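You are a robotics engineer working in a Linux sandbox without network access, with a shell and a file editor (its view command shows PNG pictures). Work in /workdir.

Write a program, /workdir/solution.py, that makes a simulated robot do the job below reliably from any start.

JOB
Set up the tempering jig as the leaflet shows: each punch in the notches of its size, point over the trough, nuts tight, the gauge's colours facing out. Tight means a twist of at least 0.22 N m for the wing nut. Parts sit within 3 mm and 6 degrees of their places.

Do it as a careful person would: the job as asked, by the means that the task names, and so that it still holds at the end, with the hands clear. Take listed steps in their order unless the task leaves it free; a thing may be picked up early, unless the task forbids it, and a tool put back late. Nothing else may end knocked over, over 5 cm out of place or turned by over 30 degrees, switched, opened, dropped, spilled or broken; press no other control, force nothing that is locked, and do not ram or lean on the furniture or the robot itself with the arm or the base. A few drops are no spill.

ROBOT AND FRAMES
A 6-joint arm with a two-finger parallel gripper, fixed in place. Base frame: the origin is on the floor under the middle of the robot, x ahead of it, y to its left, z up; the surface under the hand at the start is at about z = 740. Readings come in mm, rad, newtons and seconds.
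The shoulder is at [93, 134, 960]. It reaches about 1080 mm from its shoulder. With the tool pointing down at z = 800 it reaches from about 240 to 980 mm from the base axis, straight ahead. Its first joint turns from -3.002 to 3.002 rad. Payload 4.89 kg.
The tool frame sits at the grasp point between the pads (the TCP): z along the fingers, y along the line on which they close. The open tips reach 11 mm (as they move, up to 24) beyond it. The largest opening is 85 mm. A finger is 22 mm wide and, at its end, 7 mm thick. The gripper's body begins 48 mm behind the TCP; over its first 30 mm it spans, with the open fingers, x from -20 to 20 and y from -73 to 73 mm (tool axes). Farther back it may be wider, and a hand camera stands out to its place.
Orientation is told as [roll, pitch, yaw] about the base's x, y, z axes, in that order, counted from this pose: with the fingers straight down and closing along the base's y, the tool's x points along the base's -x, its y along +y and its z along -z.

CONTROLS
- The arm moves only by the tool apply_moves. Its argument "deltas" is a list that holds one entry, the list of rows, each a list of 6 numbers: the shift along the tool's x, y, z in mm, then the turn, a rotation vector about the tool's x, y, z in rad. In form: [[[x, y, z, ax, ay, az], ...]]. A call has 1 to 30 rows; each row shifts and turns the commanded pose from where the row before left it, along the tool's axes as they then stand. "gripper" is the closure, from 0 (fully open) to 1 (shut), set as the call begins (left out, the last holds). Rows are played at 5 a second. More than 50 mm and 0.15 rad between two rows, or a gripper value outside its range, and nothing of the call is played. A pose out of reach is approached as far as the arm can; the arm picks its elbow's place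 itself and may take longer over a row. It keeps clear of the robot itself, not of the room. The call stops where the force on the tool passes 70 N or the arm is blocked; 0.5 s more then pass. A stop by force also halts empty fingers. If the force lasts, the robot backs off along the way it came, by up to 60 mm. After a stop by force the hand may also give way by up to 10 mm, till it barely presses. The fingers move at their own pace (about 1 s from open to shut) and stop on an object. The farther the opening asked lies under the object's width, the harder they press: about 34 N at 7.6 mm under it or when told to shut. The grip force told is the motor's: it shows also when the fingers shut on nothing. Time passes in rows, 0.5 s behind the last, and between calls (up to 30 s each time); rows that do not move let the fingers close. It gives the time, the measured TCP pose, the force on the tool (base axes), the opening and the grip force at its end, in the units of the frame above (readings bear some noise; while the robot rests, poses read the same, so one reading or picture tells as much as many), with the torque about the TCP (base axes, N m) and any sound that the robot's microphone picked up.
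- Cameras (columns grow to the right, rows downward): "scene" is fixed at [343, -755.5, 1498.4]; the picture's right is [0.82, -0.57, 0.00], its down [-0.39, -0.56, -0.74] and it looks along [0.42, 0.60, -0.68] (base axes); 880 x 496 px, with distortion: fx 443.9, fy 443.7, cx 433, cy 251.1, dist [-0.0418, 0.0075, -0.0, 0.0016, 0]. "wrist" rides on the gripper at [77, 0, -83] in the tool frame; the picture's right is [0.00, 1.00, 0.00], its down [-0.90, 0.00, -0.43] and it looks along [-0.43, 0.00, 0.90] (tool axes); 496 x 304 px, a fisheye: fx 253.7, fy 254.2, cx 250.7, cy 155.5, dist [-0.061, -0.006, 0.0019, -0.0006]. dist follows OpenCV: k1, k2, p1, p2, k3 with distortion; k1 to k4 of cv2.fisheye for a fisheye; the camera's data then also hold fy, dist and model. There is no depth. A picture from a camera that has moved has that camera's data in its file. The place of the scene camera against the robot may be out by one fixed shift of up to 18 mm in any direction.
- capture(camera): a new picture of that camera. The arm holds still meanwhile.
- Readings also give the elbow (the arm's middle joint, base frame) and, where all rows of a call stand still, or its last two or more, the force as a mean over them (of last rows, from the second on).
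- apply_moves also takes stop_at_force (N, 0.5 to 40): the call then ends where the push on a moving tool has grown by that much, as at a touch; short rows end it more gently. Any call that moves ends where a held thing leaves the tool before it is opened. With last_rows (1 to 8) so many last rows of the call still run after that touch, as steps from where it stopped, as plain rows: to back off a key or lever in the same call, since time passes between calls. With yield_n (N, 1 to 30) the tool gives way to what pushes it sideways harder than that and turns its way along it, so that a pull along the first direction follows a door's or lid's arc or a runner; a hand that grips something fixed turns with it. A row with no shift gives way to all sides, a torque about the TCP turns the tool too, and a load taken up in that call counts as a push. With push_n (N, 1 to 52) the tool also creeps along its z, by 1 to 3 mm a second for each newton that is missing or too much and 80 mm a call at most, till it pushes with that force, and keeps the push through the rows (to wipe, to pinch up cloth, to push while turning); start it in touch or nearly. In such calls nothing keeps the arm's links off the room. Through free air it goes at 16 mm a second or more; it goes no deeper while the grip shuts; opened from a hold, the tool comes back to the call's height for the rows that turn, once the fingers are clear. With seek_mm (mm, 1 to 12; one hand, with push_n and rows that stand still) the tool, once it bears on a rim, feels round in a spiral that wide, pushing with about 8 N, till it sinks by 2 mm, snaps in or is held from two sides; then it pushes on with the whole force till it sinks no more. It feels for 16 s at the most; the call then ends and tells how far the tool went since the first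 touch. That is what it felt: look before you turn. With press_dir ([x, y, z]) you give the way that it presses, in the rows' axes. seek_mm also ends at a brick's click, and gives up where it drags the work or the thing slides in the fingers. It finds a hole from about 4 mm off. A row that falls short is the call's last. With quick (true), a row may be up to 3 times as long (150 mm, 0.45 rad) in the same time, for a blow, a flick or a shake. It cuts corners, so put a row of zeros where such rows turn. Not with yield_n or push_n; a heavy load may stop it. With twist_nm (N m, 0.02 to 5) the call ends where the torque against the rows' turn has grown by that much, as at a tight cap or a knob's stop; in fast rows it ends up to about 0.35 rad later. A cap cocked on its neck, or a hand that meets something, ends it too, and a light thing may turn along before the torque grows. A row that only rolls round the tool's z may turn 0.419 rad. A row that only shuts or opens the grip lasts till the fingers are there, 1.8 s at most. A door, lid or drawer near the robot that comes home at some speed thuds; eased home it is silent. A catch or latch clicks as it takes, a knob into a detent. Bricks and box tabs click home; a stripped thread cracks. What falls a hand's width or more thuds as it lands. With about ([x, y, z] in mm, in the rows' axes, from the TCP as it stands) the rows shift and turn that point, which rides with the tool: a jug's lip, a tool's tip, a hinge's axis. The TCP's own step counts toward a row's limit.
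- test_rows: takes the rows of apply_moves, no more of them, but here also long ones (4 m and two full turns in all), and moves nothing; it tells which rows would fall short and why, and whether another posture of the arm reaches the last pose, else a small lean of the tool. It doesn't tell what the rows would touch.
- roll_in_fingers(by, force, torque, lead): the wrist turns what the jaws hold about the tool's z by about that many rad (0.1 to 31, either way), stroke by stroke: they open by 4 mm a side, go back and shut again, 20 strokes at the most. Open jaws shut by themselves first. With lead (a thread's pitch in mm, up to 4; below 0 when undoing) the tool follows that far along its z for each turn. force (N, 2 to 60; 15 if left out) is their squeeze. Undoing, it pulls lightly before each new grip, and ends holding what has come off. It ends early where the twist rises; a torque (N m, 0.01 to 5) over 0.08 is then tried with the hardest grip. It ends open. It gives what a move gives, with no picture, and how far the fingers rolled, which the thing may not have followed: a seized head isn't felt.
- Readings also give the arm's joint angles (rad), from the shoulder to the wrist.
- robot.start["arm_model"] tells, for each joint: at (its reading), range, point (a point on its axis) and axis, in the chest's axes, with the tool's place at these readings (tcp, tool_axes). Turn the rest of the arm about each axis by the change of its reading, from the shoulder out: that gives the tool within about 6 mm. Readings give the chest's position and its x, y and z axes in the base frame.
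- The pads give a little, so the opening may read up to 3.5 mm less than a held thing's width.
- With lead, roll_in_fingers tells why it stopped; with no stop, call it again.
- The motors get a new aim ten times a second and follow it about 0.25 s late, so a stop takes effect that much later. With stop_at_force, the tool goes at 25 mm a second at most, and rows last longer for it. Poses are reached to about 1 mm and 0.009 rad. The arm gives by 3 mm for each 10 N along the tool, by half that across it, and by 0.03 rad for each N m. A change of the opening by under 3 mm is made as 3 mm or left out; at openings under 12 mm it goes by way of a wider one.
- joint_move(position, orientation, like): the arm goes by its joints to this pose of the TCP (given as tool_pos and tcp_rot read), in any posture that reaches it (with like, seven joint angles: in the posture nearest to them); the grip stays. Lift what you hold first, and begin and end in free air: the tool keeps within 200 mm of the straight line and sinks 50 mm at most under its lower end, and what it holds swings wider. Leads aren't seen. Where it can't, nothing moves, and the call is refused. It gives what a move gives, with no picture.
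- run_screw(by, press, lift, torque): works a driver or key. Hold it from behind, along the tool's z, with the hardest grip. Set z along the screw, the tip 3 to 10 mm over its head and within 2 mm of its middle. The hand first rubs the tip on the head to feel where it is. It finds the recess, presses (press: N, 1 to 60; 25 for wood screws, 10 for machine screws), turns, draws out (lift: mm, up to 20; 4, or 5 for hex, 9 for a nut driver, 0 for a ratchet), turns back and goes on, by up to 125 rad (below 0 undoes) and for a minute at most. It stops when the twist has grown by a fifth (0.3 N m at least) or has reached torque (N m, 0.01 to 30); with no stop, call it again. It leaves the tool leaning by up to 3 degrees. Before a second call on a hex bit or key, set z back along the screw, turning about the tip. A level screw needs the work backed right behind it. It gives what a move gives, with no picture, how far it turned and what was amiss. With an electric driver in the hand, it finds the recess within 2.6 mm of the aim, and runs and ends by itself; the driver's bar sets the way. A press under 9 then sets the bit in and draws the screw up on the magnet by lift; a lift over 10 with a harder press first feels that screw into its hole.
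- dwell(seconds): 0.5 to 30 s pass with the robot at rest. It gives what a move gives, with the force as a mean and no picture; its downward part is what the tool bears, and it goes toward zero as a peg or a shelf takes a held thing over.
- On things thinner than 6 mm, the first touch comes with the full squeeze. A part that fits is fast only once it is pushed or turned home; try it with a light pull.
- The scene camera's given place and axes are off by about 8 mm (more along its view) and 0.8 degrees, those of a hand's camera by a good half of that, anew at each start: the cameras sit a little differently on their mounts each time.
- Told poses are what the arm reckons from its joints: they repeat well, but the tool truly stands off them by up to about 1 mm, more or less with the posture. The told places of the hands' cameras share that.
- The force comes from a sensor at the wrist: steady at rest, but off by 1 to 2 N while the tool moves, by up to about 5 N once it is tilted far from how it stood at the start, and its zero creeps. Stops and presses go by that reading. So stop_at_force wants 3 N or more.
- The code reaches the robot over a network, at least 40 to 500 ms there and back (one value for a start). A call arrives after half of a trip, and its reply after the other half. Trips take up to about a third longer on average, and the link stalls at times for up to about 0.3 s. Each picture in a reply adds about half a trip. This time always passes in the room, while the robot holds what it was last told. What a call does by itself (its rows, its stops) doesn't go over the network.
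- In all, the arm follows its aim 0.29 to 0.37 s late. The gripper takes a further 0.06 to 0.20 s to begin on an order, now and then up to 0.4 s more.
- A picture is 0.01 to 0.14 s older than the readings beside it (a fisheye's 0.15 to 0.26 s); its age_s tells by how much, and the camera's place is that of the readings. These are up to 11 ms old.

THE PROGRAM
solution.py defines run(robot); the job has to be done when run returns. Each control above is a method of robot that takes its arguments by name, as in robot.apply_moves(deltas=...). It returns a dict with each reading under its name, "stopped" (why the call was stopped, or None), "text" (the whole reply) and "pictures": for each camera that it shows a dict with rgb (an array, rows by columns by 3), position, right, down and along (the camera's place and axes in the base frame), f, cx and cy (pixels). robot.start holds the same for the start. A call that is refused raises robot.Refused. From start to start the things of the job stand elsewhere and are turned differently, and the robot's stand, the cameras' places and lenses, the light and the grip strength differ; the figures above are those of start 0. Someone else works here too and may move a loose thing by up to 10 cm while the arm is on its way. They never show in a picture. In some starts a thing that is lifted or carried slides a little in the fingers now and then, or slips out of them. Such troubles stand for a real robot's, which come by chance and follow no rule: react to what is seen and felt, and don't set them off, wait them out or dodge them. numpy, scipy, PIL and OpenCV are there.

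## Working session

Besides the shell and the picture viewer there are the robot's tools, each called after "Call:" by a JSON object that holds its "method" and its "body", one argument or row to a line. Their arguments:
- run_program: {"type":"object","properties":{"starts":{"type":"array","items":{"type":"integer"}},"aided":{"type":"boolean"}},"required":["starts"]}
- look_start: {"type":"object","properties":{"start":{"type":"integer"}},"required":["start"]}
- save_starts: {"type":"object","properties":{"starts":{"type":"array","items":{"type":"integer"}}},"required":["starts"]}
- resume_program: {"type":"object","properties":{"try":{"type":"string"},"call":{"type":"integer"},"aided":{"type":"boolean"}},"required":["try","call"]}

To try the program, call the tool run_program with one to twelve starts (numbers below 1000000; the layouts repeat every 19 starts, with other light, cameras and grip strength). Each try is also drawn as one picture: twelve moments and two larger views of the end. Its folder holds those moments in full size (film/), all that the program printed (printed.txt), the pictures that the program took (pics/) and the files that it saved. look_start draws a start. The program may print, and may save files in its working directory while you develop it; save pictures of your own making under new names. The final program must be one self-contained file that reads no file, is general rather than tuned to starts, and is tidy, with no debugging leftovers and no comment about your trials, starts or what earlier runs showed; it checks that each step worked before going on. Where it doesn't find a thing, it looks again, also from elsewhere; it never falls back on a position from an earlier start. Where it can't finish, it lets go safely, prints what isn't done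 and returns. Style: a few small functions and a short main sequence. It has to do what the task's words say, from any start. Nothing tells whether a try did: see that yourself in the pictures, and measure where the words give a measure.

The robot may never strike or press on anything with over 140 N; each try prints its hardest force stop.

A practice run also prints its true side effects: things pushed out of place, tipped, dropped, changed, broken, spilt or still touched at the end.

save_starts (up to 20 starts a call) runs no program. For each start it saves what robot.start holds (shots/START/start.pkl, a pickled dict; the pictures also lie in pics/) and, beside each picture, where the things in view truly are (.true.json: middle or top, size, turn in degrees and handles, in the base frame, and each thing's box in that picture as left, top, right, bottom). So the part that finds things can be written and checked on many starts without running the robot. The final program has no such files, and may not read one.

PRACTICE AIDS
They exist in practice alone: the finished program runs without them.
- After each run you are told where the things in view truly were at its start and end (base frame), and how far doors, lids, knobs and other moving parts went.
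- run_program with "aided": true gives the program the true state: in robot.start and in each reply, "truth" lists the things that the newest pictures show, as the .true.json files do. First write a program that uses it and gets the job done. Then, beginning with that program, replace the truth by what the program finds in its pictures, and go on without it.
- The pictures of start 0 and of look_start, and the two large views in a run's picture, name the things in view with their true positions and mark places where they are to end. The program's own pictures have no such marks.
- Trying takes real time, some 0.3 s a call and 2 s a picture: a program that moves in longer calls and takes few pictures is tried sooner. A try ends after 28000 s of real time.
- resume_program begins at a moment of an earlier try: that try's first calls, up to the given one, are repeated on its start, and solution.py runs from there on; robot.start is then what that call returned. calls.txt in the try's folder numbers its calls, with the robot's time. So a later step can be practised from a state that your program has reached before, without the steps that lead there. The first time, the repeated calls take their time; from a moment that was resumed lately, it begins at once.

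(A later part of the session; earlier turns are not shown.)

```bash
cd /workdir; cat src/f_finding.py src/h_bench.py
```

```text
# ---------------------------------------------------------------- finding things

AREA, CELL = ((180, 1140), (-900, 640)), 2.0
WOBBLES = {NUT: (8, 8, 0.3, 0.15, 0.03, 0.3), THERMOMETER: (8, 8, 3, 0.15, 0.15, 0.3)}


def ramp(values, low, high):
    return np.clip((values - low) / (high - low), 0, 1)


def colours(picture):
    """Per pixel, lightness, warmth and greenness on a log scale."""
    red, green, blue = cv2.split(np.log(cv2.GaussianBlur(picture.rgb.astype(np.float32), (0, 0), 0.8) + 6))
    return np.dstack([(red + green + blue) / 3, red - blue, green - (red + blue) / 2])


def commonest_wood(pictures):
    pixels = np.concatenate([colours(picture)[::4, ::4][picture.usable[::4, ::4] > 0] for picture in pictures])
    pixels = pixels[pixels[:, 0] > np.median(pixels[:, 0]) - 0.3]
    return np.median(pixels[pixels[:, 1] > np.percentile(pixels[:, 1], 75) - 0.12], 0)


def tints(picture):
    """Per pixel, how much it is grey, red, yellow or pale wood, judged against the table round it."""
    if 'tints' not in picture.cache:
        colour, wood, usable = colours(picture), picture.camera.wood, picture.clear_of_hand()[::4, ::4]
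        small = cv2.GaussianBlur(colour, (0, 0), 1.2)[::4, ::4]
        weight = usable * np.exp(-np.square((small - wood) / (0.9, 0.12, 0.05)).sum(2))
        for _ in range(4):
            total = cv2.GaussianBlur(np.dstack([small, 1 + 0 * weight]) * weight[..., None], (0, 0), 8)
            local = (total[..., :3] + 1e-3 * wood) / (total[..., 3:] + 1e-3)
            local = np.clip(local, wood - (2, 0.07, 0.03), wood + (2, 0.1, 0.03))
            change = small - local
            change[..., 0] = np.maximum(change[..., 0], -0.3 * change[..., 0])
            weight = usable * np.exp(-np.square(change / (0.2, 0.12, 0.04)).sum(2))
        light, warm, leaf = cv2.split(colour - cv2.resize(local, colour.shape[1::-1]).astype(np.float32))
        grey = ramp(-warm, 0.1, 0.25)
        picture.cache['tints'] = np.dstack([
            grey, ramp(warm, 0.1, 0.3) * ramp(-leaf, 0.01, 0.06),
            np.maximum(ramp(leaf, 0.04, 0.1), ramp(light, 0.25, 0.5) * grey),
            ramp(light, 0.12, 0.3) * ramp(leaf, -0.06, -0.03)]).astype(np.float32)
    return picture.cache['tints']


def tint_map(pictures, area, height):
    """The pictures' tints laid onto a level plane and blended; near views count most."""
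    places = grid(area, CELL)
    points = np.dstack([places, np.full(places.shape[:2], height)])
    total, weights = 0, 1e-4
    for picture in pictures:
        pixels = picture.project(points)
        weight = picture.shows(pixels) * (200 / np.linalg.norm(points - picture.pose[:3, 3], axis=2)) ** 6
        total, weights = total + picture.sample(tints(picture), pixels) * weight[..., None], weights + weight
    return (total / weights[..., None]).astype(np.float32)


class Table:
    """The table's height, and its outline round the largest stretch of bare wood."""

    def __init__(self, pictures, height):
        self.height = height
        labels, _ = ndimage.label(ndimage.binary_opening(tint_map(pictures, AREA, height)[..., GREY] < 0.25, iterations=4))
        self.outline = ConvexHull(grid(AREA, CELL)[labels == 1 + np.bincount(labels.ravel())[1:].argmax()]).equations

    def narrow(self, centre, radius):
        """Leaves only the part of the table round a centre."""
        outward = ring(1, 0, 16)[:, :2]
        self.outline = np.r_[self.outline, np.c_[outward, -radius - outward @ centre[:2]]]

    def bears(self, points, margin=0.0):
        return (points[..., :2] @ self.outline[:, :2].T + self.outline[:, 2]).max(-1) < -margin


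def footprint(kind, pose):
    """A filter that answers to the kind's footprint with bare table round it."""
    solids = [apply(pose, solid.reshape(-1, 3))[:, :2] / CELL for solid in kind.shape.solids]
    half = np.ceil(np.max([abs(solid).max(0) for solid in solids], 0)).astype(int) + 6
    inside = np.zeros(4 * (2 * half + 1), np.uint8)
    for solid in solids:
        cv2.fillConvexPoly(inside, cv2.convexHull(np.round(4 * (solid + half) + 1.5).astype(np.int32)[:, ::-1]), 1)
    apart = cv2.distanceTransform(1 - inside, cv2.DIST_L2, 3) * CELL / 4
    border = (apart > 2) & (apart < 10)
    weights = (inside / inside.sum() - 0.8 * border / border.sum()).astype(np.float32)
    return cv2.resize(weights, None, fx=0.25, fy=0.25, interpolation=cv2.INTER_AREA) * 16


def guesses(kind, maps, area, table):
    """Poses at which the kind's footprint matches the tint maps best."""
    found, on_table = [], table.bears(grid(area, CELL), 10)
    for rest, (_, alike, level) in enumerate(kind.rests):
        tint = maps[level][..., kind.tint] * (on_table | (kind in FIXTURES))
        count = int(np.clip(PI * kind.shape.radius / 3, 24, 120) / alike) if alike else 1
        yaws = np.arange(count) * 2 * PI / max(alike, 1) / count
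        best, index = np.full(tint.shape, -1.0, np.float32), np.zeros(tint.shape, np.uint8)
        for number, yaw in enumerate(yaws):
            match = cv2.filter2D(tint, -1, footprint(kind, kind.resting(rest, 0, 0, yaw, 0)))
            index[match > best] = number
            best = np.maximum(best, match)
        peaks = np.argwhere((best == ndimage.maximum_filter(best, 9)) & (best > 0.2) & on_table)
        turns = 1 if alike != 1 else 12 if kind.name == 'thermometer' else 2
        for i, j in sorted(peaks, key=lambda peak: -best[tuple(peak)])[:8 if turns > 2 else 20]:
            found += [kind.resting(rest, area[0][0] + i * CELL, area[1][0] + j * CELL,
                                   yaws[index[i, j]] + 2 * PI * k / turns, table.height) for k in range(turns)]
    return found


def nearest_views(pictures, kind, pose, count=4):
    """The pictures that show a thing best."""
    points = apply(pose, kind.shape.points[::7])
    worth = [np.mean(picture.shows(picture.project(points)) / np.linalg.norm(points - picture.pose[:3, 3], axis=1) ** 2)
             for picture in pictures]
    return [pictures[i] for i in np.argsort(worth)[::-1][:count] if worth[i] > 0.3 * max(worth)]


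def tint_contrast(kind, pose, pictures):
    """How much more the kind's tint shows on a thing than just outside it."""
    inner, outer = [], []
    for picture in pictures:
        mask, tint = picture.silhouette(kind.shape, pose), tints(picture)[..., kind.tint]
        border = cv2.dilate(mask, np.ones((9, 9))) - cv2.dilate(mask, np.ones((3, 3)))
        inner.append(tint[mask & picture.usable > 0])
        outer.append(tint[border & picture.usable > 0])
    inner, outer = np.concatenate(inner), np.concatenate(outer)
    return inner.mean() - 0.7 * outer.mean() if len(inner) and len(outer) else 0.0


def judge(kind, pose, pictures, floor, reaches=COARSE):
    """Fits a kind to the pictures from a first guess and rates the result."""
    views = nearest_views(pictures, kind, pose)
    points = apply(pose, kind.shape.points[::7])
    if sum(view.shows(view.project(points)).mean() for view in views) < 0.3 * min(len(pictures), 3):
        return Thing(kind, pose)
    spread = WOBBLES.get(kind, ON_TABLE) if len(views) > 1 else ON_TABLE
    pose, support = fit(kind.shape, pose, views, spread, reaches, (), turn(heading(pose[:3, 2]) * Z)[:3, :3])
    afloat = apply(pose, kind.shape.corners)[:, 2].min() - floor
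    return Thing(kind, pose, support * np.sqrt(max(tint_contrast(kind, pose, views), 0)) * np.exp(-(afloat / 7) ** 2))


def polish(thing, pictures, floor):
    """Fits again from guesses shifted along the thing, for as long as that helps."""
    while True:
        best = max((judge(thing.kind, thing.pose @ shift(share * thing.kind.shape.radius), pictures, floor)
                    for share in (-0.15, -0.07, 0, 0.07, 0.15)), key=lambda other: other.merit)
        if best.merit < thing.merit + 0.02:
            return thing
        thing = best


def overlaps(first, second):
    if np.linalg.norm(first.middle - second.middle) > first.kind.shape.radius + second.kind.shape.radius:
        return False
    for a, b in ((first, second), (second, first)):
        points = np.r_[a.kind.shape.points[::3], [a.kind.shape.middle]]
        if np.mean(b.kind.shape.depth(apply(inverse(b.pose) @ a.pose, points)) > -1.5) > 0.12:
            return True
    return False


def find(wanted, pictures, area, table, known, least=0.25):
    """Finds up to the wanted number of each kind in an area of the table, apart from the things that are known."""
    found = []
    for stage in sorted({kind.stage for kind in wanted}):
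        kinds, tried = [kind for kind in wanted if kind.stage == stage], []
        views = [picture.without(known + found) for picture in pictures]
        maps = {level: tint_map(views, area, table.height + level) for level in {r[2] for k in kinds for r in k.rests}}
        for kind in kinds:
            first = sorted((judge(kind, pose, views, table.height) for pose in guesses(kind, maps, area, table)),
                           key=lambda thing: -thing.merit)
            tried += [polish(thing, views, table.height) for thing in first[:4]] + first[4:]
        for thing in sorted(tried, key=lambda thing: -thing.merit):
            room = wanted[thing.kind] > sum(other.kind is thing.kind for other in found)
            if thing.merit > least and room and not any(overlaps(thing, other) for other in known + found):
                found += [thing] + [Thing(PICKETS, thing.pose, 1.0)] * (thing.kind is RACK)
    return found


def leftovers(pictures, table, known):
    """Places on the table where something shows that is none of the known things, the most marked first."""
    places = grid(AREA, CELL)
    tint = tint_map([picture.without(known) for picture in pictures], AREA, table.height + 10).max(2)
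    marked = ndimage.gaussian_filter(tint * table.bears(places, 20), 5)
    peaks = (marked == ndimage.maximum_filter(marked, 41)) & (marked > 0.2)
    return [np.r_[place, table.height + 10] for place in places[peaks][np.argsort(-marked[peaks])]]


def colourfulness(pose, side, pictures):
    """How much the colour changes along one long face of the gauge."""
    points = apply(pose, np.insert(grid((span(50), (8, 21)), 2.0), 1, 6 * side, 2))
    changes = [0.0]
    for picture in pictures:
        pixels = picture.project(points)
        if side * unit(picture.pose[:3, 3] - pose[:3, 3]) @ pose[:3, 1] > 0.3 and picture.shows(pixels).mean() > 0.7:
            hues = picture.sample(colours(picture), pixels)[picture.shows(pixels).all(1), :, 1:]
            changes.append(np.linalg.norm(hues.mean(1).std(0)))
    return max(changes)


def find_jig(pictures):
    """Finds the jig before the camera's mount is known, and corrects the mount roughly."""
    mount, tried = pictures[0].camera.mount, []
    for pose in guesses(JIG, {8: tint_map(pictures, AREA, TABLE + 8)}, AREA, Table(pictures, TABLE))[:6]:
        views = nearest_views(pictures, JIG, pose, 8)
        mount[:] = 0
        pose = calibrate(JIG.shape, pose, views)
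        tried.append((judge(JIG, pose, views, pose[2, 3], FINE), mount.copy()))
    if not tried or max(jig.merit for jig, _ in tried) < 0.25:
        raise Trouble('the jig is not in sight')
    jig, mount[:] = max(tried, key=lambda attempt: attempt[0].merit)
    return jig


# ---------------------------------------------------------------- looking

CAMERA_PLACE, CAMERA_SIGHT = np.array([77.0, 0, -83]), unit(np.array([-0.43, 0, 0.903]))
SURVEY = ([tool_pose((410, y, 1015), 0, 0.15 * Y) for y in (330, 70, -190, -450, -700)]
          + [tool_pose((620, y, 1015), 0, 0.1 * Y) for y in (-620, -400, -150, 100, 350)]
          + [tool_pose(SHOULDER + (810 * np.cos(pan), 810 * np.sin(pan), 55), pan)
             for pan in (0.55, 0.25, -0.05, -0.35, -0.58, -0.8)])
JIG_VIEWS = ((0, 0, 0, 250, 0), (20, 90, 0.3, 200, 0), (0, 80, PI / 2, 200, 0), (0, -80, -PI / 2, 200, 0),
             (20, -90, -0.3, 200, 0), (0, 0, 0, 200, -0.5), (0, 0, 0, 200, 0.5))
WIDE_OPEN, SURE = 85.0, 0.55


def viewpoint(target, yaw, distance, pitch=0.0):
    """The tool pose at which the wrist camera looks at a point."""
    axes = (turn(yaw * Z) @ turn(pitch * Y) @ DOWN)[:3, :3]
    return frame(axes, target - axes @ (distance * CAMERA_SIGHT + CAMERA_PLACE))


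def displacement(kind, first, second):
    """How far a kind's corners lie apart between two poses, at the most."""
    return np.linalg.norm(apply(first, kind.shape.corners) - apply(second, kind.shape.corners), axis=1).max()


class Bench:
    """The arm, what is known of the table and the things on it, and the thing in the hand with its pose there."""

    def __init__(self, robot):
        self.arm, self.camera = Arm(robot), Camera()
        self.jig, self.table, self.things = None, None, []
        self.load, self.held = None, None

    def obstacles(self, without=None):
        return Obstacles([thing for thing in self.things if thing is not without], self.table)

    def neighbours(self, thing):
        return [other for other in self.things if other is not thing and other.kind is not PICKETS and
                np.linalg.norm(other.middle - thing.middle) < other.kind.shape.radius + thing.kind.shape.radius + 50]

    def missing(self):
        counts = {kind: kind.count - sum(thing.kind is kind for thing in self.things) for kind in KINDS.values()}
        return {kind: count for kind, count in counts.items() if count > 0}

    def snap(self):
        shot = self.arm.robot.capture(camera='wrist')['pictures']['wrist']
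        return Picture(shot, self.arm.pose, self.arm.width, self.camera)

    def tour(self, poses):
        """Pictures from those poses that can be reached on straight lines."""
        return [self.snap() for pose in poses if posture(pose) and self.arm.follow([pose], rest=2, opening=WIDE_OPEN)]

    def travel(self, pose, opening=None):
        """Takes the hand to a pose, round the things on the table."""
        way = route(self.arm.pose, pose, opening or self.arm.width, self.obstacles(self.load),
                    self.load and (self.load.kind.shape, self.held))
        if way is None:
            raise Trouble('there was no free way')
        if not self.arm.follow(way, rest=2, opening=opening):
            raise Trouble('a move was cut short')

    def look_at(self, point, distance, count=3):
        """Pictures of a point from different sides."""
        obstacles, pictures = self.obstacles(), []
        tall = [thing.model for thing in self.things if thing.kind in (*FIXTURES, PICKETS)]
        views = [viewpoint(point, yaw, distance, pitch) for pitch in (0, -0.25, 0.3) for yaw in np.arange(12) * PI / 6]
        views = [view for view in views if obstacles.arm_room(view) > 10 and obstacles.hand_room(view, WIDE_OPEN) > 17]

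        def worth(view):
            eye = apply(view, CAMERA_PLACE)
            novelty = min([np.linalg.norm(eye - picture.pose[:3, 3]) for picture in pictures] + [0.6 * distance])
            return (novelty + 100 * unhidden(point[None], eye, tall)[0] - 40 * np.hypot(*view[:2, 2])
                    - 8 * abs(lean_and_yaw(view)[1] - lean_and_yaw(self.arm.pose)[1]))

        while views and len(pictures) < count:
            view = views.pop(int(np.argmax([worth(view) for view in views])))
            with contextlib.suppress(Trouble):
                self.travel(view, WIDE_OPEN)
                pictures.append(self.snap())
        return pictures

    def search(self, point, half, replacing=None):
        """Looks for the missing things in a square round a point, in place of a doubtful thing that lies there."""
        pictures = self.look_at(point, 150 + 0.8 * half)
        self.things = [thing for thing in self.things if thing is not replacing]
        if pictures:
            area = span(half, point[0]), span(half, point[1])
            self.things += find(self.missing(), pictures, area, self.table, self.things, 0.35)

    def find_jig(self):
        """Finds the jig and the table, and calibrates the camera on the jig. Gives the pictures of the whole table."""
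        survey = self.tour(SURVEY)
        self.camera.wood = commonest_wood(survey)
        self.jig = find_jig(survey)
        centre = self.jig.pose[:3, 3]
        self.arm.follow([tool_pose((*centre[:2], 1015), 0)])
        views = [viewpoint(centre + (x, y, 20), *view) for x, y, *view in JIG_VIEWS]
        close = self.tour(raised(pose, max(0, centre[2] + 125 - pose[2, 3])) for pose in views)
        self.jig.pose = calibrate(*self.jig.model, close + nearest_views(survey, JIG, self.jig.pose))
        for picture in survey:
            picture.usable, picture.cache = picture.clear_of_hand(), {}
        self.table = Table(survey, self.jig.pose[2, 3])
        self.table.narrow(self.jig.middle, 660)
        self.things = [self.jig] + find(dict.fromkeys(FIXTURES, 1), survey, AREA, self.table, [self.jig])
        return survey

    def take_stock(self, survey=None):
        """Finds all loose parts afresh; looks closely at doubtful ones, and at whatever else shows while any is missing."""
        if survey is None:
            self.travel(SURVEY[0], WIDE_OPEN)
            survey = self.tour(SURVEY)
        self.things = [thing for thing in self.things if thing.placed or thing.kind.name not in KINDS]
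        found = find(self.missing(), survey, AREA, self.table, self.things)
        self.things += found
        for thing in sorted(found, key=lambda thing: thing.merit):
            if thing.merit < SURE and thing.kind.stage > 1 or thing.merit < 0.4 or thing.kind is THERMOMETER:
                self.search(thing.middle, 20 + thing.kind.shape.radius, thing)
        for place in leftovers(survey, self.table, self.things)[:12]:
            if self.missing():
                self.search(place, 80)

    def confirm(self, thing):
        """Measures a loose thing again from where the hand is. Tells how far it lies off; raises if it is gone."""
        pictures, floor = [self.snap().without(self.neighbours(thing))], apply(thing.pose, thing.kind.shape.corners)[:, 2].min()
        seen = polish(judge(thing.kind, thing.pose, pictures, floor), pictures, floor)
        if seen.merit < 0.3:
            raise Lost(thing, thing.middle)
        before, thing.pose = thing.pose, seen.pose
        return displacement(thing.kind, before, seen.pose)

    def face_colours(self, gauge):
        """Turns the gauge's model so that its y axis points out of the coloured face."""
        pictures = self.look_at(gauge.middle, 190, 4)
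        front, back = (colourfulness(gauge.pose, side, pictures) for side in (1, -1))
        if max(front, back) < 0.08:
            raise Lost(gauge, gauge.middle)
        if back > front:
            gauge.pose = gauge.pose @ turn(PI * Z)
```

```bash
cd /workdir; cat src/g_planning.py
```

```text
# ---------------------------------------------------------------- planning

CRUISE, STANDOFF, RELEASE = 60.0, 55.0, 5.0
LIFTS = (0, 15, 35, 60, 90, 130, 180, 250, 320)


def box_gaps(points, middles, halves):
    """The distance from each box to the nearest point."""
    return np.linalg.norm(np.maximum(abs(points[:, None] - middles) - halves, 0), axis=2).min(0, initial=99)


def segment_gap(points, start, end):
    share = np.clip((points - start) @ (end - start) / np.sum((end - start) ** 2), 0, 1)
    return np.linalg.norm(points - start - share[:, None] * (end - start), axis=1).min(initial=999)


class Obstacles:
    """The table and some things on it, as points."""

    def __init__(self, things, table):
        self.floor = table.height
        self.points = np.concatenate([apply(thing.pose, thing.kind.shape.cloud) for thing in things])
        self.tall = self.points[self.points[:, 2] > self.floor + 35][::3]
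        self.tree = cKDTree(self.points)

    def hand_room(self, pose, opening, run_up=0.0):
        """Clearance of the hand at a pose and over a straight run up to it; the body is given more than the fingers."""
        middles, halves = hand_boxes(round(opening))
        middles, halves = middles - run_up / 2 * Z, halves + run_up / 2 * Z
        local = apply(inverse(pose), self.points[self.tree.query_ball_point(apply(pose, -60 * Z), 180)])
        local = local[(abs(local - (22, 0, -120)) < (100, 95, 165)).all(1)]
        lowest = apply(pose, box_corners(middles, halves))[..., 2].min(1)
        return (np.minimum(box_gaps(local, middles, halves), lowest - self.floor + 1) - 4 * (np.arange(14) < 4)).min()

    def arm_room(self, pose):
        """Clearance of the forearm and wrist; below zero where the pose is out of reach."""
        arm = posture(pose)
        if arm is None:
            return -1.0
        wrist, hand, side, link = arm['wrist'], arm['hand'], arm['side'], arm['link']
        links = ((arm['elbow'], wrist - 127 * side), (wrist - 147 * side, wrist),
                 (wrist - 20 * link, hand + 10 * link), (hand - 20 * pose[:3, 2], hand + 100 * pose[:3, 2]))
        return min(min(segment_gap(self.tall, a, b), a[2] - self.floor, b[2] - self.floor) for a, b in links) - 54

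    def load_room(self, shape, pose):
        points = apply(pose, shape.cloud[::3])
        return min(self.tree.query(points, distance_upper_bound=30)[0].min(), points[:, 2].min() - self.floor)


def vias(pose):
    """Tool poses over a pose, first those straight above it, then those moved in, out or stood upright."""
    inward, (lean, yaw) = unit((SHOULDER - pose[:3, 3]) * (1, 1, 0)), lean_and_yaw(pose)
    leans = [lean] + [0 * lean] * int(np.linalg.norm(lean) > 0.1)
    return [tool_pose(pose[:3, 3] + pull * inward + lift * Z, yaw, tilt)
            for tilt in leans for pull in (0, 60, 140, -80) for lift in LIFTS]


def route(start, end, opening, obstacles, load=None):
    """A free way between two tool poses that leaves and arrives vertically and keeps well over the table in between;
    None if there is none. A load is a shape and its pose in the tool."""
    def room(pose, loaded):
        if obstacles.arm_room(pose) < 0:
            return -1.0
        return min(obstacles.hand_room(pose, opening), obstacles.load_room(load[0], pose @ load[1]) if loaded else 30)

    def toll(i, j):
        plumb, least = min(i, j) < 2, 30.0
        for pose in line(nodes[i], nodes[j], 15):
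            least = min(least, room(pose, load and not plumb))
            if least < (-1 if plumb else 3) + 1e-6:
                return np.inf
        return 0 if plumb else 30 * max(0, 16 - least)

    nodes = [start, end] + vias(start) + vias(end)
    lowest = np.r_[[tip_length(opening) * Z], apply(load[1], load[0].corners) if load else [0 * Z]]
    low = np.array([apply(pose, lowest)[:, 2].min() < obstacles.floor + CRUISE for pose in nodes])
    places = np.array([np.r_[pose[:3, 3], 100 * np.r_[lean_and_yaw(pose)]] for pose in nodes])
    cost = 20 + np.linalg.norm(places[:, None] - places, axis=2) * (1 + 2 * (low[:, None] | low))
    for i, first in enumerate((2, 2 + len(vias(start)))):
        cost[i] = cost[:, i] = np.inf
        cost[i, first:first + len(LIFTS)] = cost[first:first + len(LIFTS), i] = 1 + np.array(LIFTS)
    for i in range(2, len(nodes)):
        if room(nodes[i], load) < 3:
            cost[i] = cost[:, i] = np.inf
    paid = set()
    while True:
        path, before = [1], dijkstra(cost, indices=0, return_predecessors=True)[1]
        while path[0] > 0:
            path.insert(0, before[path[0]])
        if path[0] < 0:
            return None
        unpaid = {(min(edge), max(edge)) for edge in zip(path, path[1:])} - paid
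        if not unpaid:
            return [nodes[i] for i in path[1:]]
        for i, j in unpaid:
            cost[i, j] = cost[j, i] = cost[i, j] + toll(i, j)
        paid |= unpaid


def grips(kind):
    """Where a kind can be held: the middle of the grip, the closing direction, the width, how far past the middle the
    tips may go, and a cost."""
    round_about = [np.array([np.cos(angle), np.sin(angle), 0]) for angle in np.arange(12) * PI / 12]
    along = ((0, 0), (-28, 1), (28, 1), (-60, 6), (60, 6))
    if kind.name in PUNCHES:
        size, length, _ = PUNCHES[kind.name]
        return [((54 - length / 2 + x, 0, 0), turn(roll * X)[:3, 1], size, (6, 3), 0.1 * abs(x) + 8 * abs(roll))
                for x in (0, -4, 4, -16, 16, -32, 32) for roll in (0, -0.2, 0.2)]
    return {
        'trough': [((x, 0, 12), Y, 54, (8, 5, 2), cost) for x, cost in along]
        + [((x, y, 12), Y, 3, (7,), cost + 2) for x, cost in along for y in (-25.5, 25.5)],
        'brick': [((x, 0, 10), Y, 20, (5, 2), cost) for x, cost in along],
        'steel comb': [((x, 0, 22), Y, 11, (12, 6), 2 * cost) for x, cost in along],
        'copper comb': [((1.36 * x, 0, 11), Y, 20, (8, 4), 2 * cost) for x, cost in along],
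        'gauge': [((x / 2, 0, 22), Y, 12, (7, 3), cost) for x, cost in along],
        'bar': [((0, 0, 15), Y, 10.6, (6, 3), 0)] + [((x, 0, 4), Y, 22, (2,), 8) for x in (-45, 45)],
        'cover': [((0, 0, 24), across, 19.4, (9, 5), abs(across[0])) for across in round_about]
        + [((x, 0, 7), Y, 40, (4,), 5) for x in (-30, 30)],
        'sleeve': [((0, 0, 34), across, 18, (9, 4), 0) for across in round_about],
        'collar': [((0, 0, 6), across, 23, (4, 2), 0) for across in round_about],
        'nut': [((0, 0, 18), X, 39.5, (8, 5, 2), 0), ((0, 0, 8), Y, 16.5, (4,), 0), ((0, 0, 9.5), Z, 19, (5, 2), 6)],
        'thermometer': [((0, 0, 5), across, 44.2, (9, 5, 2), 0) for across in round_about]
        + [((0, 0, 30), across, 5.5, (5, 2), 3) for across in round_about]
        + [(sign * 15 * across + 5 * Z, Z, 10, (3,), 3) for across in round_about for sign in (-1, 1)],
    }[kind.name]


@dataclass(eq=False)
class Grasp:
    """The tool's pose in the thing's axes, and the turn by which the closing fingers first square the thing."""
    tool: np.ndarray
    width: float
    opening: float
    cost: float
    squaring: np.ndarray

    def on(self, pose):
        return pose @ self.squaring @ self.tool


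PITCHES = np.radians((0, -10, 10, -20, 20, -30, 30, -38, 38, -45, 45, -52, 52, -60, 60))
SQUARE, ASKEW = [(0, 0)], list(itertools.product((0, -0.35, 0.35, -0.7, 0.7, -1, 1), (0, -0.25, 0.25)))


def grasps(thing, floor, slants):
    """All grasps on a thing as it lies. A slant is a yaw and a roll that the closing fingers give the thing."""
    for (middle, across, width, depths, cost), (yaw, roll) in itertools.product(grips(thing.kind), slants):
        centre, closing = apply(thing.pose, np.array(middle, float)), thing.pose[:3, :3] @ across
        slant = turn(yaw * Z) @ turn(roll * unit(np.cross(closing, Z)))
        pose, closing = shift(*centre) @ slant @ shift(*-centre) @ thing.pose, slant[:3, :3] @ closing
        if abs(closing[2]) > 0.45 or (yaw and thing.kind.shape.radius > 70):
            continue
        down, squaring = unit(closing[2] * closing - Z), inverse(thing.pose) @ pose
        opening = width / np.cos(yaw) + 22 * np.tan(abs(yaw)) + 10 * abs(roll)
        fingers = box_corners(*hand_boxes(round(width + 4)))[[4, 9]].reshape(-1, 3)
        for sign in (-1, 1):
            axes = frame(np.c_[np.cross(sign * closing, down), sign * closing, down], centre)
            for pitch in PITCHES:
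                level = axes @ turn(pitch * Y) @ shift(min(7, max(-7, 20 * np.sin(pitch))), 0, -tip_length(width))
                spare = (fingers @ level[2, :3]).min() + level[2, 3] - floor - 2
                for depth in {min(depth, spare) for depth in depths if spare > min(depths) - 2}:
                    extra = 5 * pitch ** 2 + 0.4 * (depths[0] - depth) + 6 * abs(yaw) + 20 * closing[2] ** 2
                    yield Grasp(inverse(pose) @ shift(*depth * down) @ level, width, opening, cost + extra, squaring)


def strain(pose, room):
    """The cost of a tool pose for lack of room, reach and wrist roll."""
    arm = posture(pose)
    return 12 / (room + 0.5) + 0.1 * max(0, 30 - arm['spare']) + 5 * max(0, abs(arm['roll']) - 2.2)


def picking(thing, grasp, obstacles):
    """The grasp with its opening and cost for the room round the thing; None if it is blocked."""
    pose = grasp.on(thing.pose)
    if any(obstacles.arm_room(other) < 0 for other in (pose, pose @ shift(z=-STANDOFF), raised(pose, 40))):
        return None
    shut = obstacles.hand_room(pose, grasp.width)
    if shut < 0.3:
        return None
    own, choices = apply(inverse(pose) @ thing.pose, thing.kind.shape.cloud), []
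    for gap in (14, 8):
        opening = min(85, grasp.opening + gap)
        middles, halves = hand_boxes(round(opening))
        if box_gaps(own, middles - 30 * Z, halves + 30 * Z).min() > 1.2:
            choices.append((min(obstacles.hand_room(pose, opening, STANDOFF), shut, gap / 2 - 1), opening))
    room, opening = max(choices, default=(0, 0))
    if room < 0.3 or min(obstacles.hand_room(raised(pose, lift), grasp.width) for lift in (20, 45)) < 0.3:
        return None
    return replace(grasp, opening=opening, cost=grasp.cost + strain(pose, room))


def placing(pose, width, entry, obstacles):
    """The cost of coming straight down to a tool pose and letting go there; infinite if that is blocked."""
    if any(obstacles.arm_room(other) < 0 for other in (pose, raised(pose, entry + 30), pose @ shift(z=-STANDOFF))):
        return np.inf
    room = obstacles.hand_room(pose, width + RELEASE, STANDOFF)
    if room > 0.8:
        room = min(room, *(obstacles.hand_room(raised(pose, lift), width) for lift in np.linspace(0, entry, 4)))
    return strain(pose, min(room, 6)) if room > 0.8 else np.inf


@dataclass(eq=False)
class Seat:
    """Where a kind belongs in the jig: the poses that will do, and how far above them it is clear of the jig."""
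    kind: Kind
    poses: list
    entry: float


def transfers(thing, goals, entry, obstacles, slants=SQUARE, lean=1.1):
    """For each goal that a thing can be taken to, a grasp and that goal; roughly the best pair first."""
    options = list(grasps(thing, obstacles.floor, slants))
    downward = -np.reshape([grasp.tool[:3, 2] for grasp in options], (-1, 3)) @ np.array(goals)[:, 2, :3].T
    leans = np.arccos(np.clip(downward, -1, 1))
    least = np.where(leans < lean, 5 * leans ** 2 + np.reshape([grasp.cost for grasp in options], (-1, 1)), np.inf)
    picks, places, ready, served = {}, {}, {}, set()
    for index in np.argsort(least, None)[:np.isfinite(least).sum()]:
        i, j = np.unravel_index(index, least.shape)
        for _, k, m in sorted(ready.values()):
            if ready[m][0] < least[i, j] + 8:
                served.add(ready.pop(m)[2])
                yield picks[k], goals[m]
        if i not in picks:
            picks[i] = picking(thing, options[i], obstacles)
        if picks[i] and j not in served:
            pose = goals[j] @ picks[i].tool
            key = tuple(np.round(pose[:3] * (20, 20, 20, 1)).ravel())
            if key not in places:
                places[key] = placing(pose, picks[i].width, entry, obstacles)
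            cost = picks[i].cost + places[key] + 5 * leans[i, j] ** 2
            if cost < ready.get(j, [np.inf])[0]:
                ready[j] = cost, i, j
    yield from ((picks[k], goals[m]) for _, k, m in sorted(ready.values()))


def open_spots(thing, obstacles, table):
    """Places on the table with free room round them, within easy reach and near the thing."""
    spots = grid(AREA, 20.0).reshape(-1, 2)
    spots = spots[table.bears(spots, thing.kind.shape.radius + 25)
                  & (abs(np.linalg.norm(spots - SHOULDER[:2], axis=1) - 570) < 200)]
    room = cKDTree(obstacles.points[::3, :2]).query(spots)[0] - thing.kind.shape.radius
    worth, chosen = np.minimum(room, 90) - 0.04 * np.linalg.norm(spots - thing.middle[:2], axis=1), []
    for spot in spots[room > 8][np.argsort(-worth[room > 8])]:
        if len(chosen) < 3 and all(np.linalg.norm(spot - other) > 100 for other in chosen):
            chosen.append(spot)
    return chosen


def stopovers(thing, like, obstacles, table, slants):
    """Pairs of a grasp and a free place on the table, first those in which the thing rests most like in a given pose."""
    kind = thing.kind
    rests = sorted(range(len(kind.rests)), key=lambda rest: -kind.resting(rest, 0, 0, 0, 0)[2, :3] @ like[2, :3])
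    if any(picking(thing, grasp, obstacles) for grasp in grasps(thing, obstacles.floor, slants)):
        for rest, spot in itertools.product(rests, open_spots(thing, obstacles, table)):
            goals = [kind.resting(rest, *spot, yaw, table.height) for yaw in np.arange(12) * PI / 6]
            yield from transfers(thing, goals, 20, obstacles, slants)


def first_step(thing, seat, obstacles, table, stops, slants=SQUARE):
    """A grasp and goal from which the seat is reached with that many stops on the table; None if there is none."""
    if stops == 0:
        return next(transfers(thing, seat.poses, seat.entry, obstacles, lean=0.02 if thing.kind is NUT else 0.8), None)
    ways = stopovers(thing, seat.poses[0] if stops == 1 else thing.pose, obstacles, table, slants)
    return next((way for way in itertools.islice(ways, 36)
                 if first_step(Thing(thing.kind, way[1]), seat, obstacles, table, stops - 1)), None)


def plan_transfer(thing, seat, obstacles, table):
    """A grasp and a goal for a thing, and whether that goal is the seat rather than a stop on the table."""
    for stops, slants in ((0, SQUARE), (1, SQUARE), (2, SQUARE), (1, ASKEW), (2, ASKEW)):
        plan = first_step(thing, seat, obstacles, table, stops, slants)
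        if plan:
            return *plan, stops == 0
    return None


def seats(jig):
    """The seats in the leaflet's order."""
    def seat(name, x, y, z, entry, yaws=(PI / 2, -PI / 2), tips=(UPRIGHT,)):
        return Seat(KINDS[name], [jig @ shift(x, y, z) @ turn(yaw * Z) @ turn(tip) for yaw in yaws for tip in tips], entry)

    any_way, rolls = np.arange(24) * PI / 12, [roll * X for roll in (0, -0.2, 0.2)]
    punches = [seat(name, WALL_X - 1.6 - length / 2, side * place, PUNCH_TOP - size / 2, size - 2, (PI,), rolls)
               for name, (size, length, place) in PUNCHES.items() for side in (-1, 1)]
    return [seat('trough', TROUGH_X, 0, PLATE, 5.3), seat('brick', COPPER_X, 0, PLATE, 24.1),
            seat('steel comb', STEEL_X, 0, PLATE, 16), seat('copper comb', COPPER_X, 0, PLATE + 16, 8.1), *punches,
            *(seat('sleeve', STUD_X, side * STUD_Y, PLATE, STUD_TOP - PLATE, any_way) for side in (-1, 1)),
            seat('bar', STUD_X, 0, BAR_LEVEL, STUD_TOP - BAR_LEVEL),
            *(seat('collar', STUD_X, side * STUD_Y, BAR_LEVEL + 7, STUD_TOP - BAR_LEVEL - 7, any_way) for side in (-1, 1)),
            *(seat('nut', STUD_X, side * STUD_Y, BAR_LEVEL + 16, STUD_TOP - BAR_LEVEL - 16, any_way) for side in (-1, 1)),
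            seat('cover', PIN_X, 0, POST_TOP, PIN_TOP - POST_TOP), seat('gauge', GAUGE_X, 0, PLATE, 9.4, (PI / 2,)),
            seat('thermometer', PIN_X, 0, POST_TOP + 50, 39, any_way, (PI * X,))]
```

```bash
cd /workdir; cat src/i_handling.py src/j_main.py dev/harness.py dev/trace.py build.py st.py pv.py dv.py
```

```text
# ---------------------------------------------------------------- handling

TIGHT, PITCH = 0.45, 1.25
IN_HAND = (4, 0.05, 3, 1e-3, 0.1, 1e-3)
FREE = (3, 3, 3, 0.05, 0.05, 0.05)


def pick(bench, thing, grasp):
    """Takes a thing up, having checked from afar and from near that it lies as planned."""
    arm = bench.arm
    bench.travel(grasp.on(thing.pose) @ shift(z=-STANDOFF), grasp.opening)
    if bench.confirm(thing) > 6:
        raise Trouble(f'the {thing.kind.name} had shifted')
    standoff = arm.pose
    try:
        arm.follow([grasp.on(thing.pose) @ shift(z=-40)], rest=0)
        arrived = arm.follow([grasp.on(thing.pose)], step=5, rest=2, stop_at_force=6)
        if bench.confirm(thing) > 3 or not (arrived or np.linalg.norm(difference(grasp.on(thing.pose), arm.pose)[:3]) < 2.5):
            raise Trouble(f'the fingers did not get round the {thing.kind.name}')
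        arm.grip(0)
        if not -3.5 < arm.width - grasp.width < 2:
            arm.grip(grasp.opening)
            raise Lost(thing, thing.middle)
    except Trouble:
        arm.follow([standoff], step=15)
        raise
    off = difference(arm.pose, grasp.on(thing.pose))
    bench.load, bench.held = thing, nudge(off * (1, 0, 1, 0, 1, 0)) @ inverse(grasp.tool)
    arm.follow([raised(arm.pose, 12)], step=5, rest=0)


def measure_load(bench):
    """Finds how the load sits in the fingers now, in case it has slid."""
    arm, kind, picture = bench.arm, bench.load.kind, bench.snap()
    pivot, assumed = shift(z=tip_length(arm.width) - 5), arm.pose @ bench.held
    slides = [nudge(np.array([x, 0, z, 0, pitch, 0])) for x, z, pitch in itertools.product((0, -5, 5), (0, 4), (0, -0.12, 0.12))]
    fits = [fit(kind.shape, arm.pose @ pivot @ slide @ inverse(pivot) @ bench.held, [picture], IN_HAND, COARSE, (), arm.pose[:3, :3])
            for slide in slides]
    pose, _ = max(fits, key=lambda found: found[1] + 0.03 * (displacement(kind, found[0], assumed) < 2))
    if displacement(kind, pose, assumed) > 2:
        bench.held = inverse(arm.pose) @ pose


def lower(bench, goal, entry, allowed):
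    """Lowers the load onto a goal, feeling for the way in if it catches more than the allowed height above it."""
    arm = bench.arm
    for _ in range(3):
        bench.travel(raised(goal @ inverse(bench.held), entry + 12))
        measure_load(bench)
        tool = goal @ inverse(bench.held)
        arm.follow([raised(tool, entry + 6)], step=5)
        arm.follow([raised(tool, -3)], step=2, stop_at_force=4)
        if arm.pose[2, 3] > tool[2, 3] + allowed and holding(bench):
            arm.play([np.zeros(6)] * 3, push_n=7, seek_mm=3, press_dir=list(-arm.pose[2, :3]))
            if arm.pose[2, 3] < tool[2, 3] + allowed:
                arm.follow([raised(tool, arm.pose[2, 3] - tool[2, 3] + 1.5)], step=2)
                arm.follow([raised(tool, -3)], step=1.5, stop_at_force=4)
        if not holding(bench):
            raise Trouble(f'the {bench.load.kind.name} slipped')
        if arm.pose[2, 3] < tool[2, 3] + allowed:
            return
        arm.follow([raised(arm.pose, entry + 12 + tool[2, 3] - arm.pose[2, 3])], step=5)
    raise Trouble(f'the {bench.load.kind.name} did not go in')


def holding(bench):
    return bench.arm.width > 1.5


def let_go(bench):
    """Opens the fingers a little and backs off. The load is taken to stay where it was held."""
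    arm, thing = bench.arm, bench.load
    thing.pose, bench.load = arm.pose @ bench.held, None
    arm.grip(arm.width + RELEASE + 0.5)
    arm.follow([arm.pose @ shift(z=-STANDOFF)], step=15, rest=2)


def sits(bench, thing, goal):
    """Checks in pictures that a thing sits at its goal; if not, notes where it is."""
    others = [other.model for other in bench.neighbours(thing)]
    pose, support = fit(thing.kind.shape, goal, [bench.snap()], FREE, FINE, others)
    if support < 0.45 or displacement(thing.kind, pose, goal) > 2.7:
        pictures = bench.look_at(apply(goal, thing.kind.shape.middle), 170 + 0.4 * thing.kind.shape.radius)
        pose, support = max((fit(thing.kind.shape, start, pictures, FREE, COARSE, others) for start in (goal, thing.pose, pose)),
                            key=lambda found: found[1])
    thing.pose = pose
    return support > 0.4 and displacement(thing.kind, pose, goal) < 3.5


def stroke(bench, nut):
    """The tool poses, wings along the pads, with the longest free clockwise turn round a nut."""
    obstacles, options = bench.obstacles(nut), []
    place = nut.pose[:3, 3] + (4 + tip_length(16.5)) * Z
    for start in heading(nut.pose[:3, 0]) + np.array([0, PI]):
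        poses = [tool_pose(place, start - k * PI / 10) for k in range(11)]
        options.append(list(itertools.takewhile(
            lambda pose: obstacles.arm_room(pose) > 0 and abs(posture(pose)['roll']) < 2.7 and obstacles.hand_room(pose, 48) > 1, poses)))
    return max(options, key=len)


def screw_down(bench, nut):
    """Runs a nut down by its hub in half turns, then tightens it with the wings bearing on the edges of the pads."""
    arm = bench.arm
    for count in range(32):
        poses = stroke(bench, nut)
        if len(poses) < 3:
            break
        if count == 0:
            bench.travel(raised(poses[0], 45), 48)
        arm.follow([raised(poses[0], PITCH / 2)], **({} if count else dict(step=5, stop_at_force=8)))
        slack = arm.reply['torque'][2]
        arm.grip(0)
        if not 13 < arm.width < 21:
            break
        free = arm.play([(0, 0, PITCH / 20, 0, 0, PI / 10)] * (len(poses) - 1) + [np.zeros(6)], twist_nm=0.15)
        twist = arm.reply['torque'][2] - slack
        while not free and twist < TIGHT and lean_and_yaw(arm.pose)[1] > lean_and_yaw(poses[-1])[1]:
            arm.play([(0, 0, 0, 0, 0, 0.07), np.zeros(6), np.zeros(6)])
            twist = arm.reply['torque'][2] - slack
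        nut.pose = shift(*nut.pose[:3, 3]) @ turn((heading(arm.pose[:3, 0]) + 0.4 * (not free)) * Z)
        arm.grip(48)
        if twist >= TIGHT:
            arm.follow([raised(arm.pose, STANDOFF)], step=15, rest=2)
            return
    arm.grip(48)
    arm.follow([raised(arm.pose, STANDOFF)], step=15, rest=2)
    raise Trouble('the nut did not come tight')


def put_aside(bench):
    """Sets the load down on a free spot of the table, lying as nearly as it is held."""
    thing, arm = bench.load, bench.arm
    obstacles, thing.pose = bench.obstacles(thing), arm.pose @ bench.held
    goals = [thing.kind.resting(rest, *spot, yaw, bench.table.height) for spot in open_spots(thing, obstacles, bench.table)
             for rest in range(len(thing.kind.rests)) for yaw in np.arange(12) * PI / 6]

    def cost(goal):
        tool = goal @ inverse(bench.held)
        return placing(tool, arm.width, 20, obstacles) + 10 * np.linalg.norm(difference(arm.pose, tool)[3:5]) + 10 * tool[2, 2]

    lower(bench, min(goals, key=cost), 5, 6)
    let_go(bench)


# ---------------------------------------------------------------- the job

def next_part(bench, kind):
    """The loose part of a kind that lies nearest to the robot."""
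    for attempt in range(3):
        loose = [thing for thing in bench.things if thing.kind is kind and not thing.placed]
        if loose:
            return min(loose, key=lambda thing: np.linalg.norm(thing.middle - SHOULDER))
        if attempt < 2:
            bench.take_stock()
    raise Trouble(f'no {kind.name} was found')


def advance(bench, seat):
    """Moves a part one step towards its seat; tells whether it now sits there."""
    thing = next_part(bench, seat.kind)
    if thing.kind is GAUGE:
        bench.face_colours(thing)
    plan = plan_transfer(thing, seat, bench.obstacles(thing), bench.table)
    if plan is None:
        raise Trouble(f'the {thing.kind.name} could not be reached')
    grasp, goal, final = plan
    pick(bench, thing, grasp)
    lower(bench, goal, *((seat.entry, 13 if thing.kind is NUT else 2.5) if final else (5, 6)))
    let_go(bench)
    if not final:
        thing.pose = goal
        return False
    if thing.kind is NUT:
        thing.pose = goal
        screw_down(bench, thing)
        goal = thing.pose
    if not sits(bench, thing, goal):
        raise Trouble(f'the {thing.kind.name} does not sit in its place')
    thing.pose, thing.placed = goal, True
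    return True


def recover(bench, trouble):
    """Empties the hand and looks for what has been lost."""
    if bench.load:
        bench.arm.play([np.zeros(6)] * 3)
        if holding(bench):
            return put_aside(bench)
        trouble, bench.load = Lost(bench.load, apply(bench.arm.pose @ bench.held, bench.load.kind.shape.middle)), None
    if isinstance(trouble, Lost):
        bench.search(np.r_[trouble.place[:2], bench.table.height], 130, trouble.thing)


def fill(bench, seat):
    trouble = Trouble(f'the {seat.kind.name} did not reach its place')
    for _ in range(10):
        try:
            if advance(bench, seat):
                return
        except Trouble as error:
            trouble = error
            recover(bench, error)
    raise trouble


def run(robot):
    bench, todo = Bench(robot), None
    try:
        bench.take_stock(bench.find_jig())
        todo = seats(bench.jig.pose)
        while todo:
            fill(bench, todo[0])
            todo.pop(0)
        print('The jig is set up.')
    except (Trouble, robot.Refused) as trouble:
        print(f'Stopped: {trouble}. Not done:', ', '.join(seat.kind.name for seat in todo) if todo else 'everything')
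    bench.arm.follow([raised(bench.arm.pose, max(0, 1000 - bench.arm.pose[2, 3]))])
import pickle,time,os
np.set_printoptions(suppress=True,linewidth=170,precision=2)
class Spy:
    """dev only: logs every call"""
    def __init__(s,robot,n=0):
        s.r=robot;s.start=robot.start;s.Refused=robot.Refused;s.n=n;s.f=open('log.txt','w');s.t0=time.time();s.pics=[];s.last=s.start
    def __getattr__(s,name):
        fn=getattr(s.r,name)
        def call(**kw):
            o=fn(**kw);s.n+=1
            k={a:b for a,b in kw.items() if a not in('deltas','camera')}
            if 'deltas' in kw:
                d=np.array(kw['deltas'][0]);k['rows']=len(d);k['sum']=d.sum(0).round(2).tolist()
            if name=='capture':
                s.pics.append(dict(n=s.n,pic=o['pictures'][kw['camera']],pos=s.last['tool_pos'],rot=s.last['tcp_rot'],width=s.last['gripper_width']))
                s.log(f"#{s.n} capture {len(s.pics)-1}")
            elif 'tool_pos' in o:
                extra={a:o[a] for a in o if a[:6]!="joints" and a not in ('time_s','tool_pos','tcp_rot','wrist_force','torque','gripper_width','grasp_force','joint angles','elbow','chest position','chest axes','text','pictures','truth','stopped')}
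                s.log(f"#{s.n} t{o['time_s']:.0f} {name[:5]} {k} -> p{o['tool_pos']} r{o['tcp_rot']} F{o['wrist_force']} M{o['torque']} w{o['gripper_width']} g{o['grasp_force']} {o['stopped'] or ''} {extra or ''}")
                s.last=o
            return o
        return call
    def log(s,*a): print(f'[{time.time()-s.t0:.0f}]',*a,file=s.f,flush=True)
def allkinds(): return {k.name:k for k in [JIG,PICKETS,*FIXTURES,*KINDS.values()]}
def save_state(b,name):
    pickle.dump(dict(n=b.arm.robot.n,things=[(t.kind.name,t.pose,t.merit,t.placed) for t in b.things],mount=b.camera.mount,wood=b.camera.wood,height=b.table.height,outline=b.table.outline),open(name+'.pkl','wb'))
    b.arm.robot.log('STATE',name,'call',b.arm.robot.n)
def load_state(b,path):
    d=pickle.load(open(path,'rb'));K=allkinds()
    b.things=[Thing(K[n],p,m,pl) for n,p,m,pl in d['things']];b.jig=b.things[0];b.camera.mount=d['mount'];b.camera.wood=d['wood']
    b.table=Table.__new__(Table);b.table.height=d['height'];b.table.outline=d['outline'];b.arm.robot.n=d['n']
SPY=None;RESUME=None
def E(a,b): return (difference(a,b)*(1,1,1,1e3,1e3,1e3)).round(1)
def hook(owner,name,before=None,after=None):
    g=owner if isinstance(owner,dict) else None
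    fn=g[name] if g is not None else getattr(owner,name)
    def w(*a,**k):
        c=before(*a,**k) if before else None
        try: r=fn(*a,**k)
        except Trouble as e:
            if not getattr(e,'told',0): SPY.log('!!',name,repr(e));e.told=1
            raise
        if after: after(r,c,*a,**k)
        return r
    if g is not None: g[name]=w
    else: setattr(owner,name,w)
G=globals()
LASTFIT=[]
hook(G,'fit',None,lambda r,c,*a,**k:(LASTFIT.append(r),LASTFIT.__delitem__(slice(0,-40))))
hook(G,'polish',None,lambda r,c,*a,**k:G.__setitem__('LASTPOL',r))
def tl(F): return ' '.join(f'{t.kind.name}{t.middle.round().astype(int).tolist()}:{t.merit:.2f}' for t in F)
hook(G,'find',None,lambda r,c,w,*a,**k:SPY.log('find',[k.name for k in w] if len(w)<5 else len(w),'->',tl(r if len(r)<5 else sorted(r,key=lambda t:t.merit)[:5]),len(r)))
hook(Bench,'confirm',lambda b,t:t.pose,lambda r,c,b,t:SPY.log('  confirm',E(c,t.pose),round(LASTPOL.merit,2)))
hook(Bench,'take_stock',None,lambda r,c,b,*a:(SPY.log('stock missing',[k.name for k in b.missing()]),save_state(b,f'stock{SPY.n}')))
hook(Bench,'face_colours',lambda b,t:t.pose,lambda r,c,b,t:SPY.log('  colours flip',not np.allclose(c,t.pose)))
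hook(G,'colourfulness',None,lambda r,c,*a:SPY.log('  colourfulness',round(float(r),3)))
def ln(T): return int(np.degrees(np.linalg.norm(lean_and_yaw(T)[0])))
hook(G,'plan_transfer',None,lambda r,c,t,*a:SPY.log('==',t.kind.name,t.middle.round(),r and (r[2],r[0].width,round(r[0].opening),ln(r[0].on(t.pose)),ln(r[1]@r[0].tool),r[1][:3,3].round())))
hook(G,'pick',None,lambda r,c,b,t,g:SPY.log('  picked w',b.arm.width))
hook(G,'measure_load',lambda b:b.held,lambda r,c,b:SPY.log('  load',E(np.eye(4),inverse(b.arm.pose)@max(LASTFIT[-18:],key=lambda f:f[1])[0]@inverse(c)),'sup',round(LASTFIT[-18][1],2),round(max(f[1] for f in LASTFIT[-18:]),2),'SLID' if c is not b.held else ''))
hook(G,'lower',None,lambda r,c,b,g,*a:SPY.log('  lowered',E(g,b.arm.pose@b.held)))
hook(G,'sits',None,lambda r,c,b,t,g:SPY.log('  sits',r,E(g,t.pose),round(LASTFIT[-1][1],2)))
hook(G,'screw_down',None,lambda r,c,b,t:SPY.log('  screwed'))
hook(G,'advance');hook(G,'recover',lambda b,t:SPY.log('recover',t,b.arm.pose[:3,3],b.arm.width))
hook(G,'fill',None,lambda r,c,b,s:save_state(b,f's{sum(t.placed for t in b.things)}'))
real_run=run
def run(robot):
    global SPY
    SPY=Spy(robot)
    if RESUME:
        Bench.find_jig=lambda b:load_state(b,RESUME) or 'resumed'
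        ts=Bench.take_stock;Bench.take_stock=lambda b,s=None:None if s=='resumed' else ts(b,s)
        n=sum(t[3] for t in pickle.load(open(RESUME,'rb'))['things']);se=G['seats'];G['seats']=lambda j:se(j)[n:]
    try: real_run(SPY)
    finally: pickle.dump(SPY.pics,open('pics.pkl','wb'))
import sys,glob
# usage: build.py [module letters] [dev files...]
letters=sys.argv[1]
s=''.join(open(f).read() for f in sorted(glob.glob('src/*.py')) if f[4] in letters or letters=='all')
open('lib.py','w').write(s)
for f in sys.argv[2:]: s+='\n\n'+open(f).read()
open('solution.py','w').write(s)
from dv import *
def state(path):
    d=pickle.load(open(path,'rb'));K={k.name:k for k in [JIG,PICKETS,*FIXTURES,*KINDS.values()]}
    F=[Thing(K[n],p,m,pl) for n,p,m,pl in d['things']]
    T=Table.__new__(Table);T.height=d['height'];T.outline=d['outline']
    return F,T,Camera(d['mount'],d['wood'])
def pics(run,cam):
    out=[]
    for p in pickle.load(open(f'runs/{run}/pics.pkl','rb')):
        out.append(Picture(p['pic'],frame(Rotation.from_euler('xyz',p['rot']).as_matrix(),p['pos'])@DOWN,p['width'],cam))
    return out
import sys,pickle,cv2,numpy as np
from montage import montage
run=sys.argv[1];idx=[int(a) for a in sys.argv[2].split(',')];scale=float(sys.argv[3]) if len(sys.argv)>3 else 1.3;cols=int(sys.argv[4]) if len(sys.argv)>4 else 2
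P=pickle.load(open(f'runs/{run}/pics.pkl','rb'))
montage([np.clip(255*(P[i]['pic']['rgb'][...,::-1]/255.)**.75,0,255).astype(np.uint8) for i in idx],'tmp/a.png',cols,scale,[f'{i} #{P[i]["n"]}' for i in idx])
import pickle,time,glob
from lib import *
from montage import montage
np.set_printoptions(suppress=True,linewidth=170,precision=2)
def load(run):
    L=pickle.load(open(f'runs/{run}/log.pkl','rb'));mount=Camera()
    for l in L: l['P']=Picture(l['pic'],l['pose'],l['width'],mount)
    mount.wood=commonest_wood([l['P'] for l in L[:16]])
    return L
def overlay(P,O,k=3,crop=None,g=1.4,mask=False,others=()):
    im=cv2.resize(cv2.cvtColor(P.rgb,cv2.COLOR_RGB2BGR),None,fx=k,fy=k,interpolation=cv2.INTER_CUBIC)
    im=np.clip(255*(im/255.)**(1/g),0,255).astype(np.uint8)
    if mask:
        m=cv2.resize(P.usable,None,fx=k,fy=k,interpolation=cv2.INTER_NEAREST);im[m==0,2]=np.minimum(255,im[m==0,2].astype(int)+60)
    for S,T in O:
        i,_=visible_edges(P,S,T,[o for o in list(O)+list(others) if o[1] is not T]);uv=P.project(apply(T,S.points[i]))
        for p in uv: cv2.circle(im,tuple(int(v) for v in np.round(((p+.5)*k-.5)*16)),11,(0,255,0),-1,cv2.LINE_AA,4)
    if crop is not None:
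        ctr=P.project(np.array(crop[0],float));M=np.float32([[1,0,crop[1]/2-ctr[0]*k],[0,1,crop[2]/2-ctr[1]*k]])
        im=cv2.warpAffine(im,M,(crop[1],crop[2]))
    return im
def runname(s): return f'008_start{s}' if s<10 else f'009_start{s}'
def loadfound(s):
    L=load(runname(s));d=pickle.load(open(f'tmp/found{s}.pkl','rb'));L[0]['P'].camera.mount[:]=d['mount']
    for l in L:l['P'].usable=l['P'].clear_of_hand()
    K={k.name:k for k in [JIG,PICKETS,*FIXTURES,*KINDS.values()]}
    return [l['P'] for l in L if l['tag']=='survey'],[Thing(K[n],p,m) for n,p,m in d['things']],d['outline']
import json
NAMES={'firebrick strip':'brick','quench trough':'trough','clamp bar':'bar','spacer sleeve':'sleeve','brass collar':'collar','heat cover':'cover','tempering jig base':'jig'}
def truths(s):
    out={}
    for f in glob.glob(f'shots/{s}/pics/*.true.json'):
        t=json.load(open(f))
        for x in (t if isinstance(t,list) else t['things']): out[(NAMES.get(x['name'],x['name'].replace('hardened ','')),*x['centre'][:2])]=x
    return out
def check(s,F):
    bad=[]
    for (n,x,y),t in truths(s).items():
        d=min([np.hypot(*(f.middle[:2]-(x,y))) for f in F if f.kind.name==n] or [999])
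        if d>3.5: bad.append((n,x,y,round(d)))
    return bad
```

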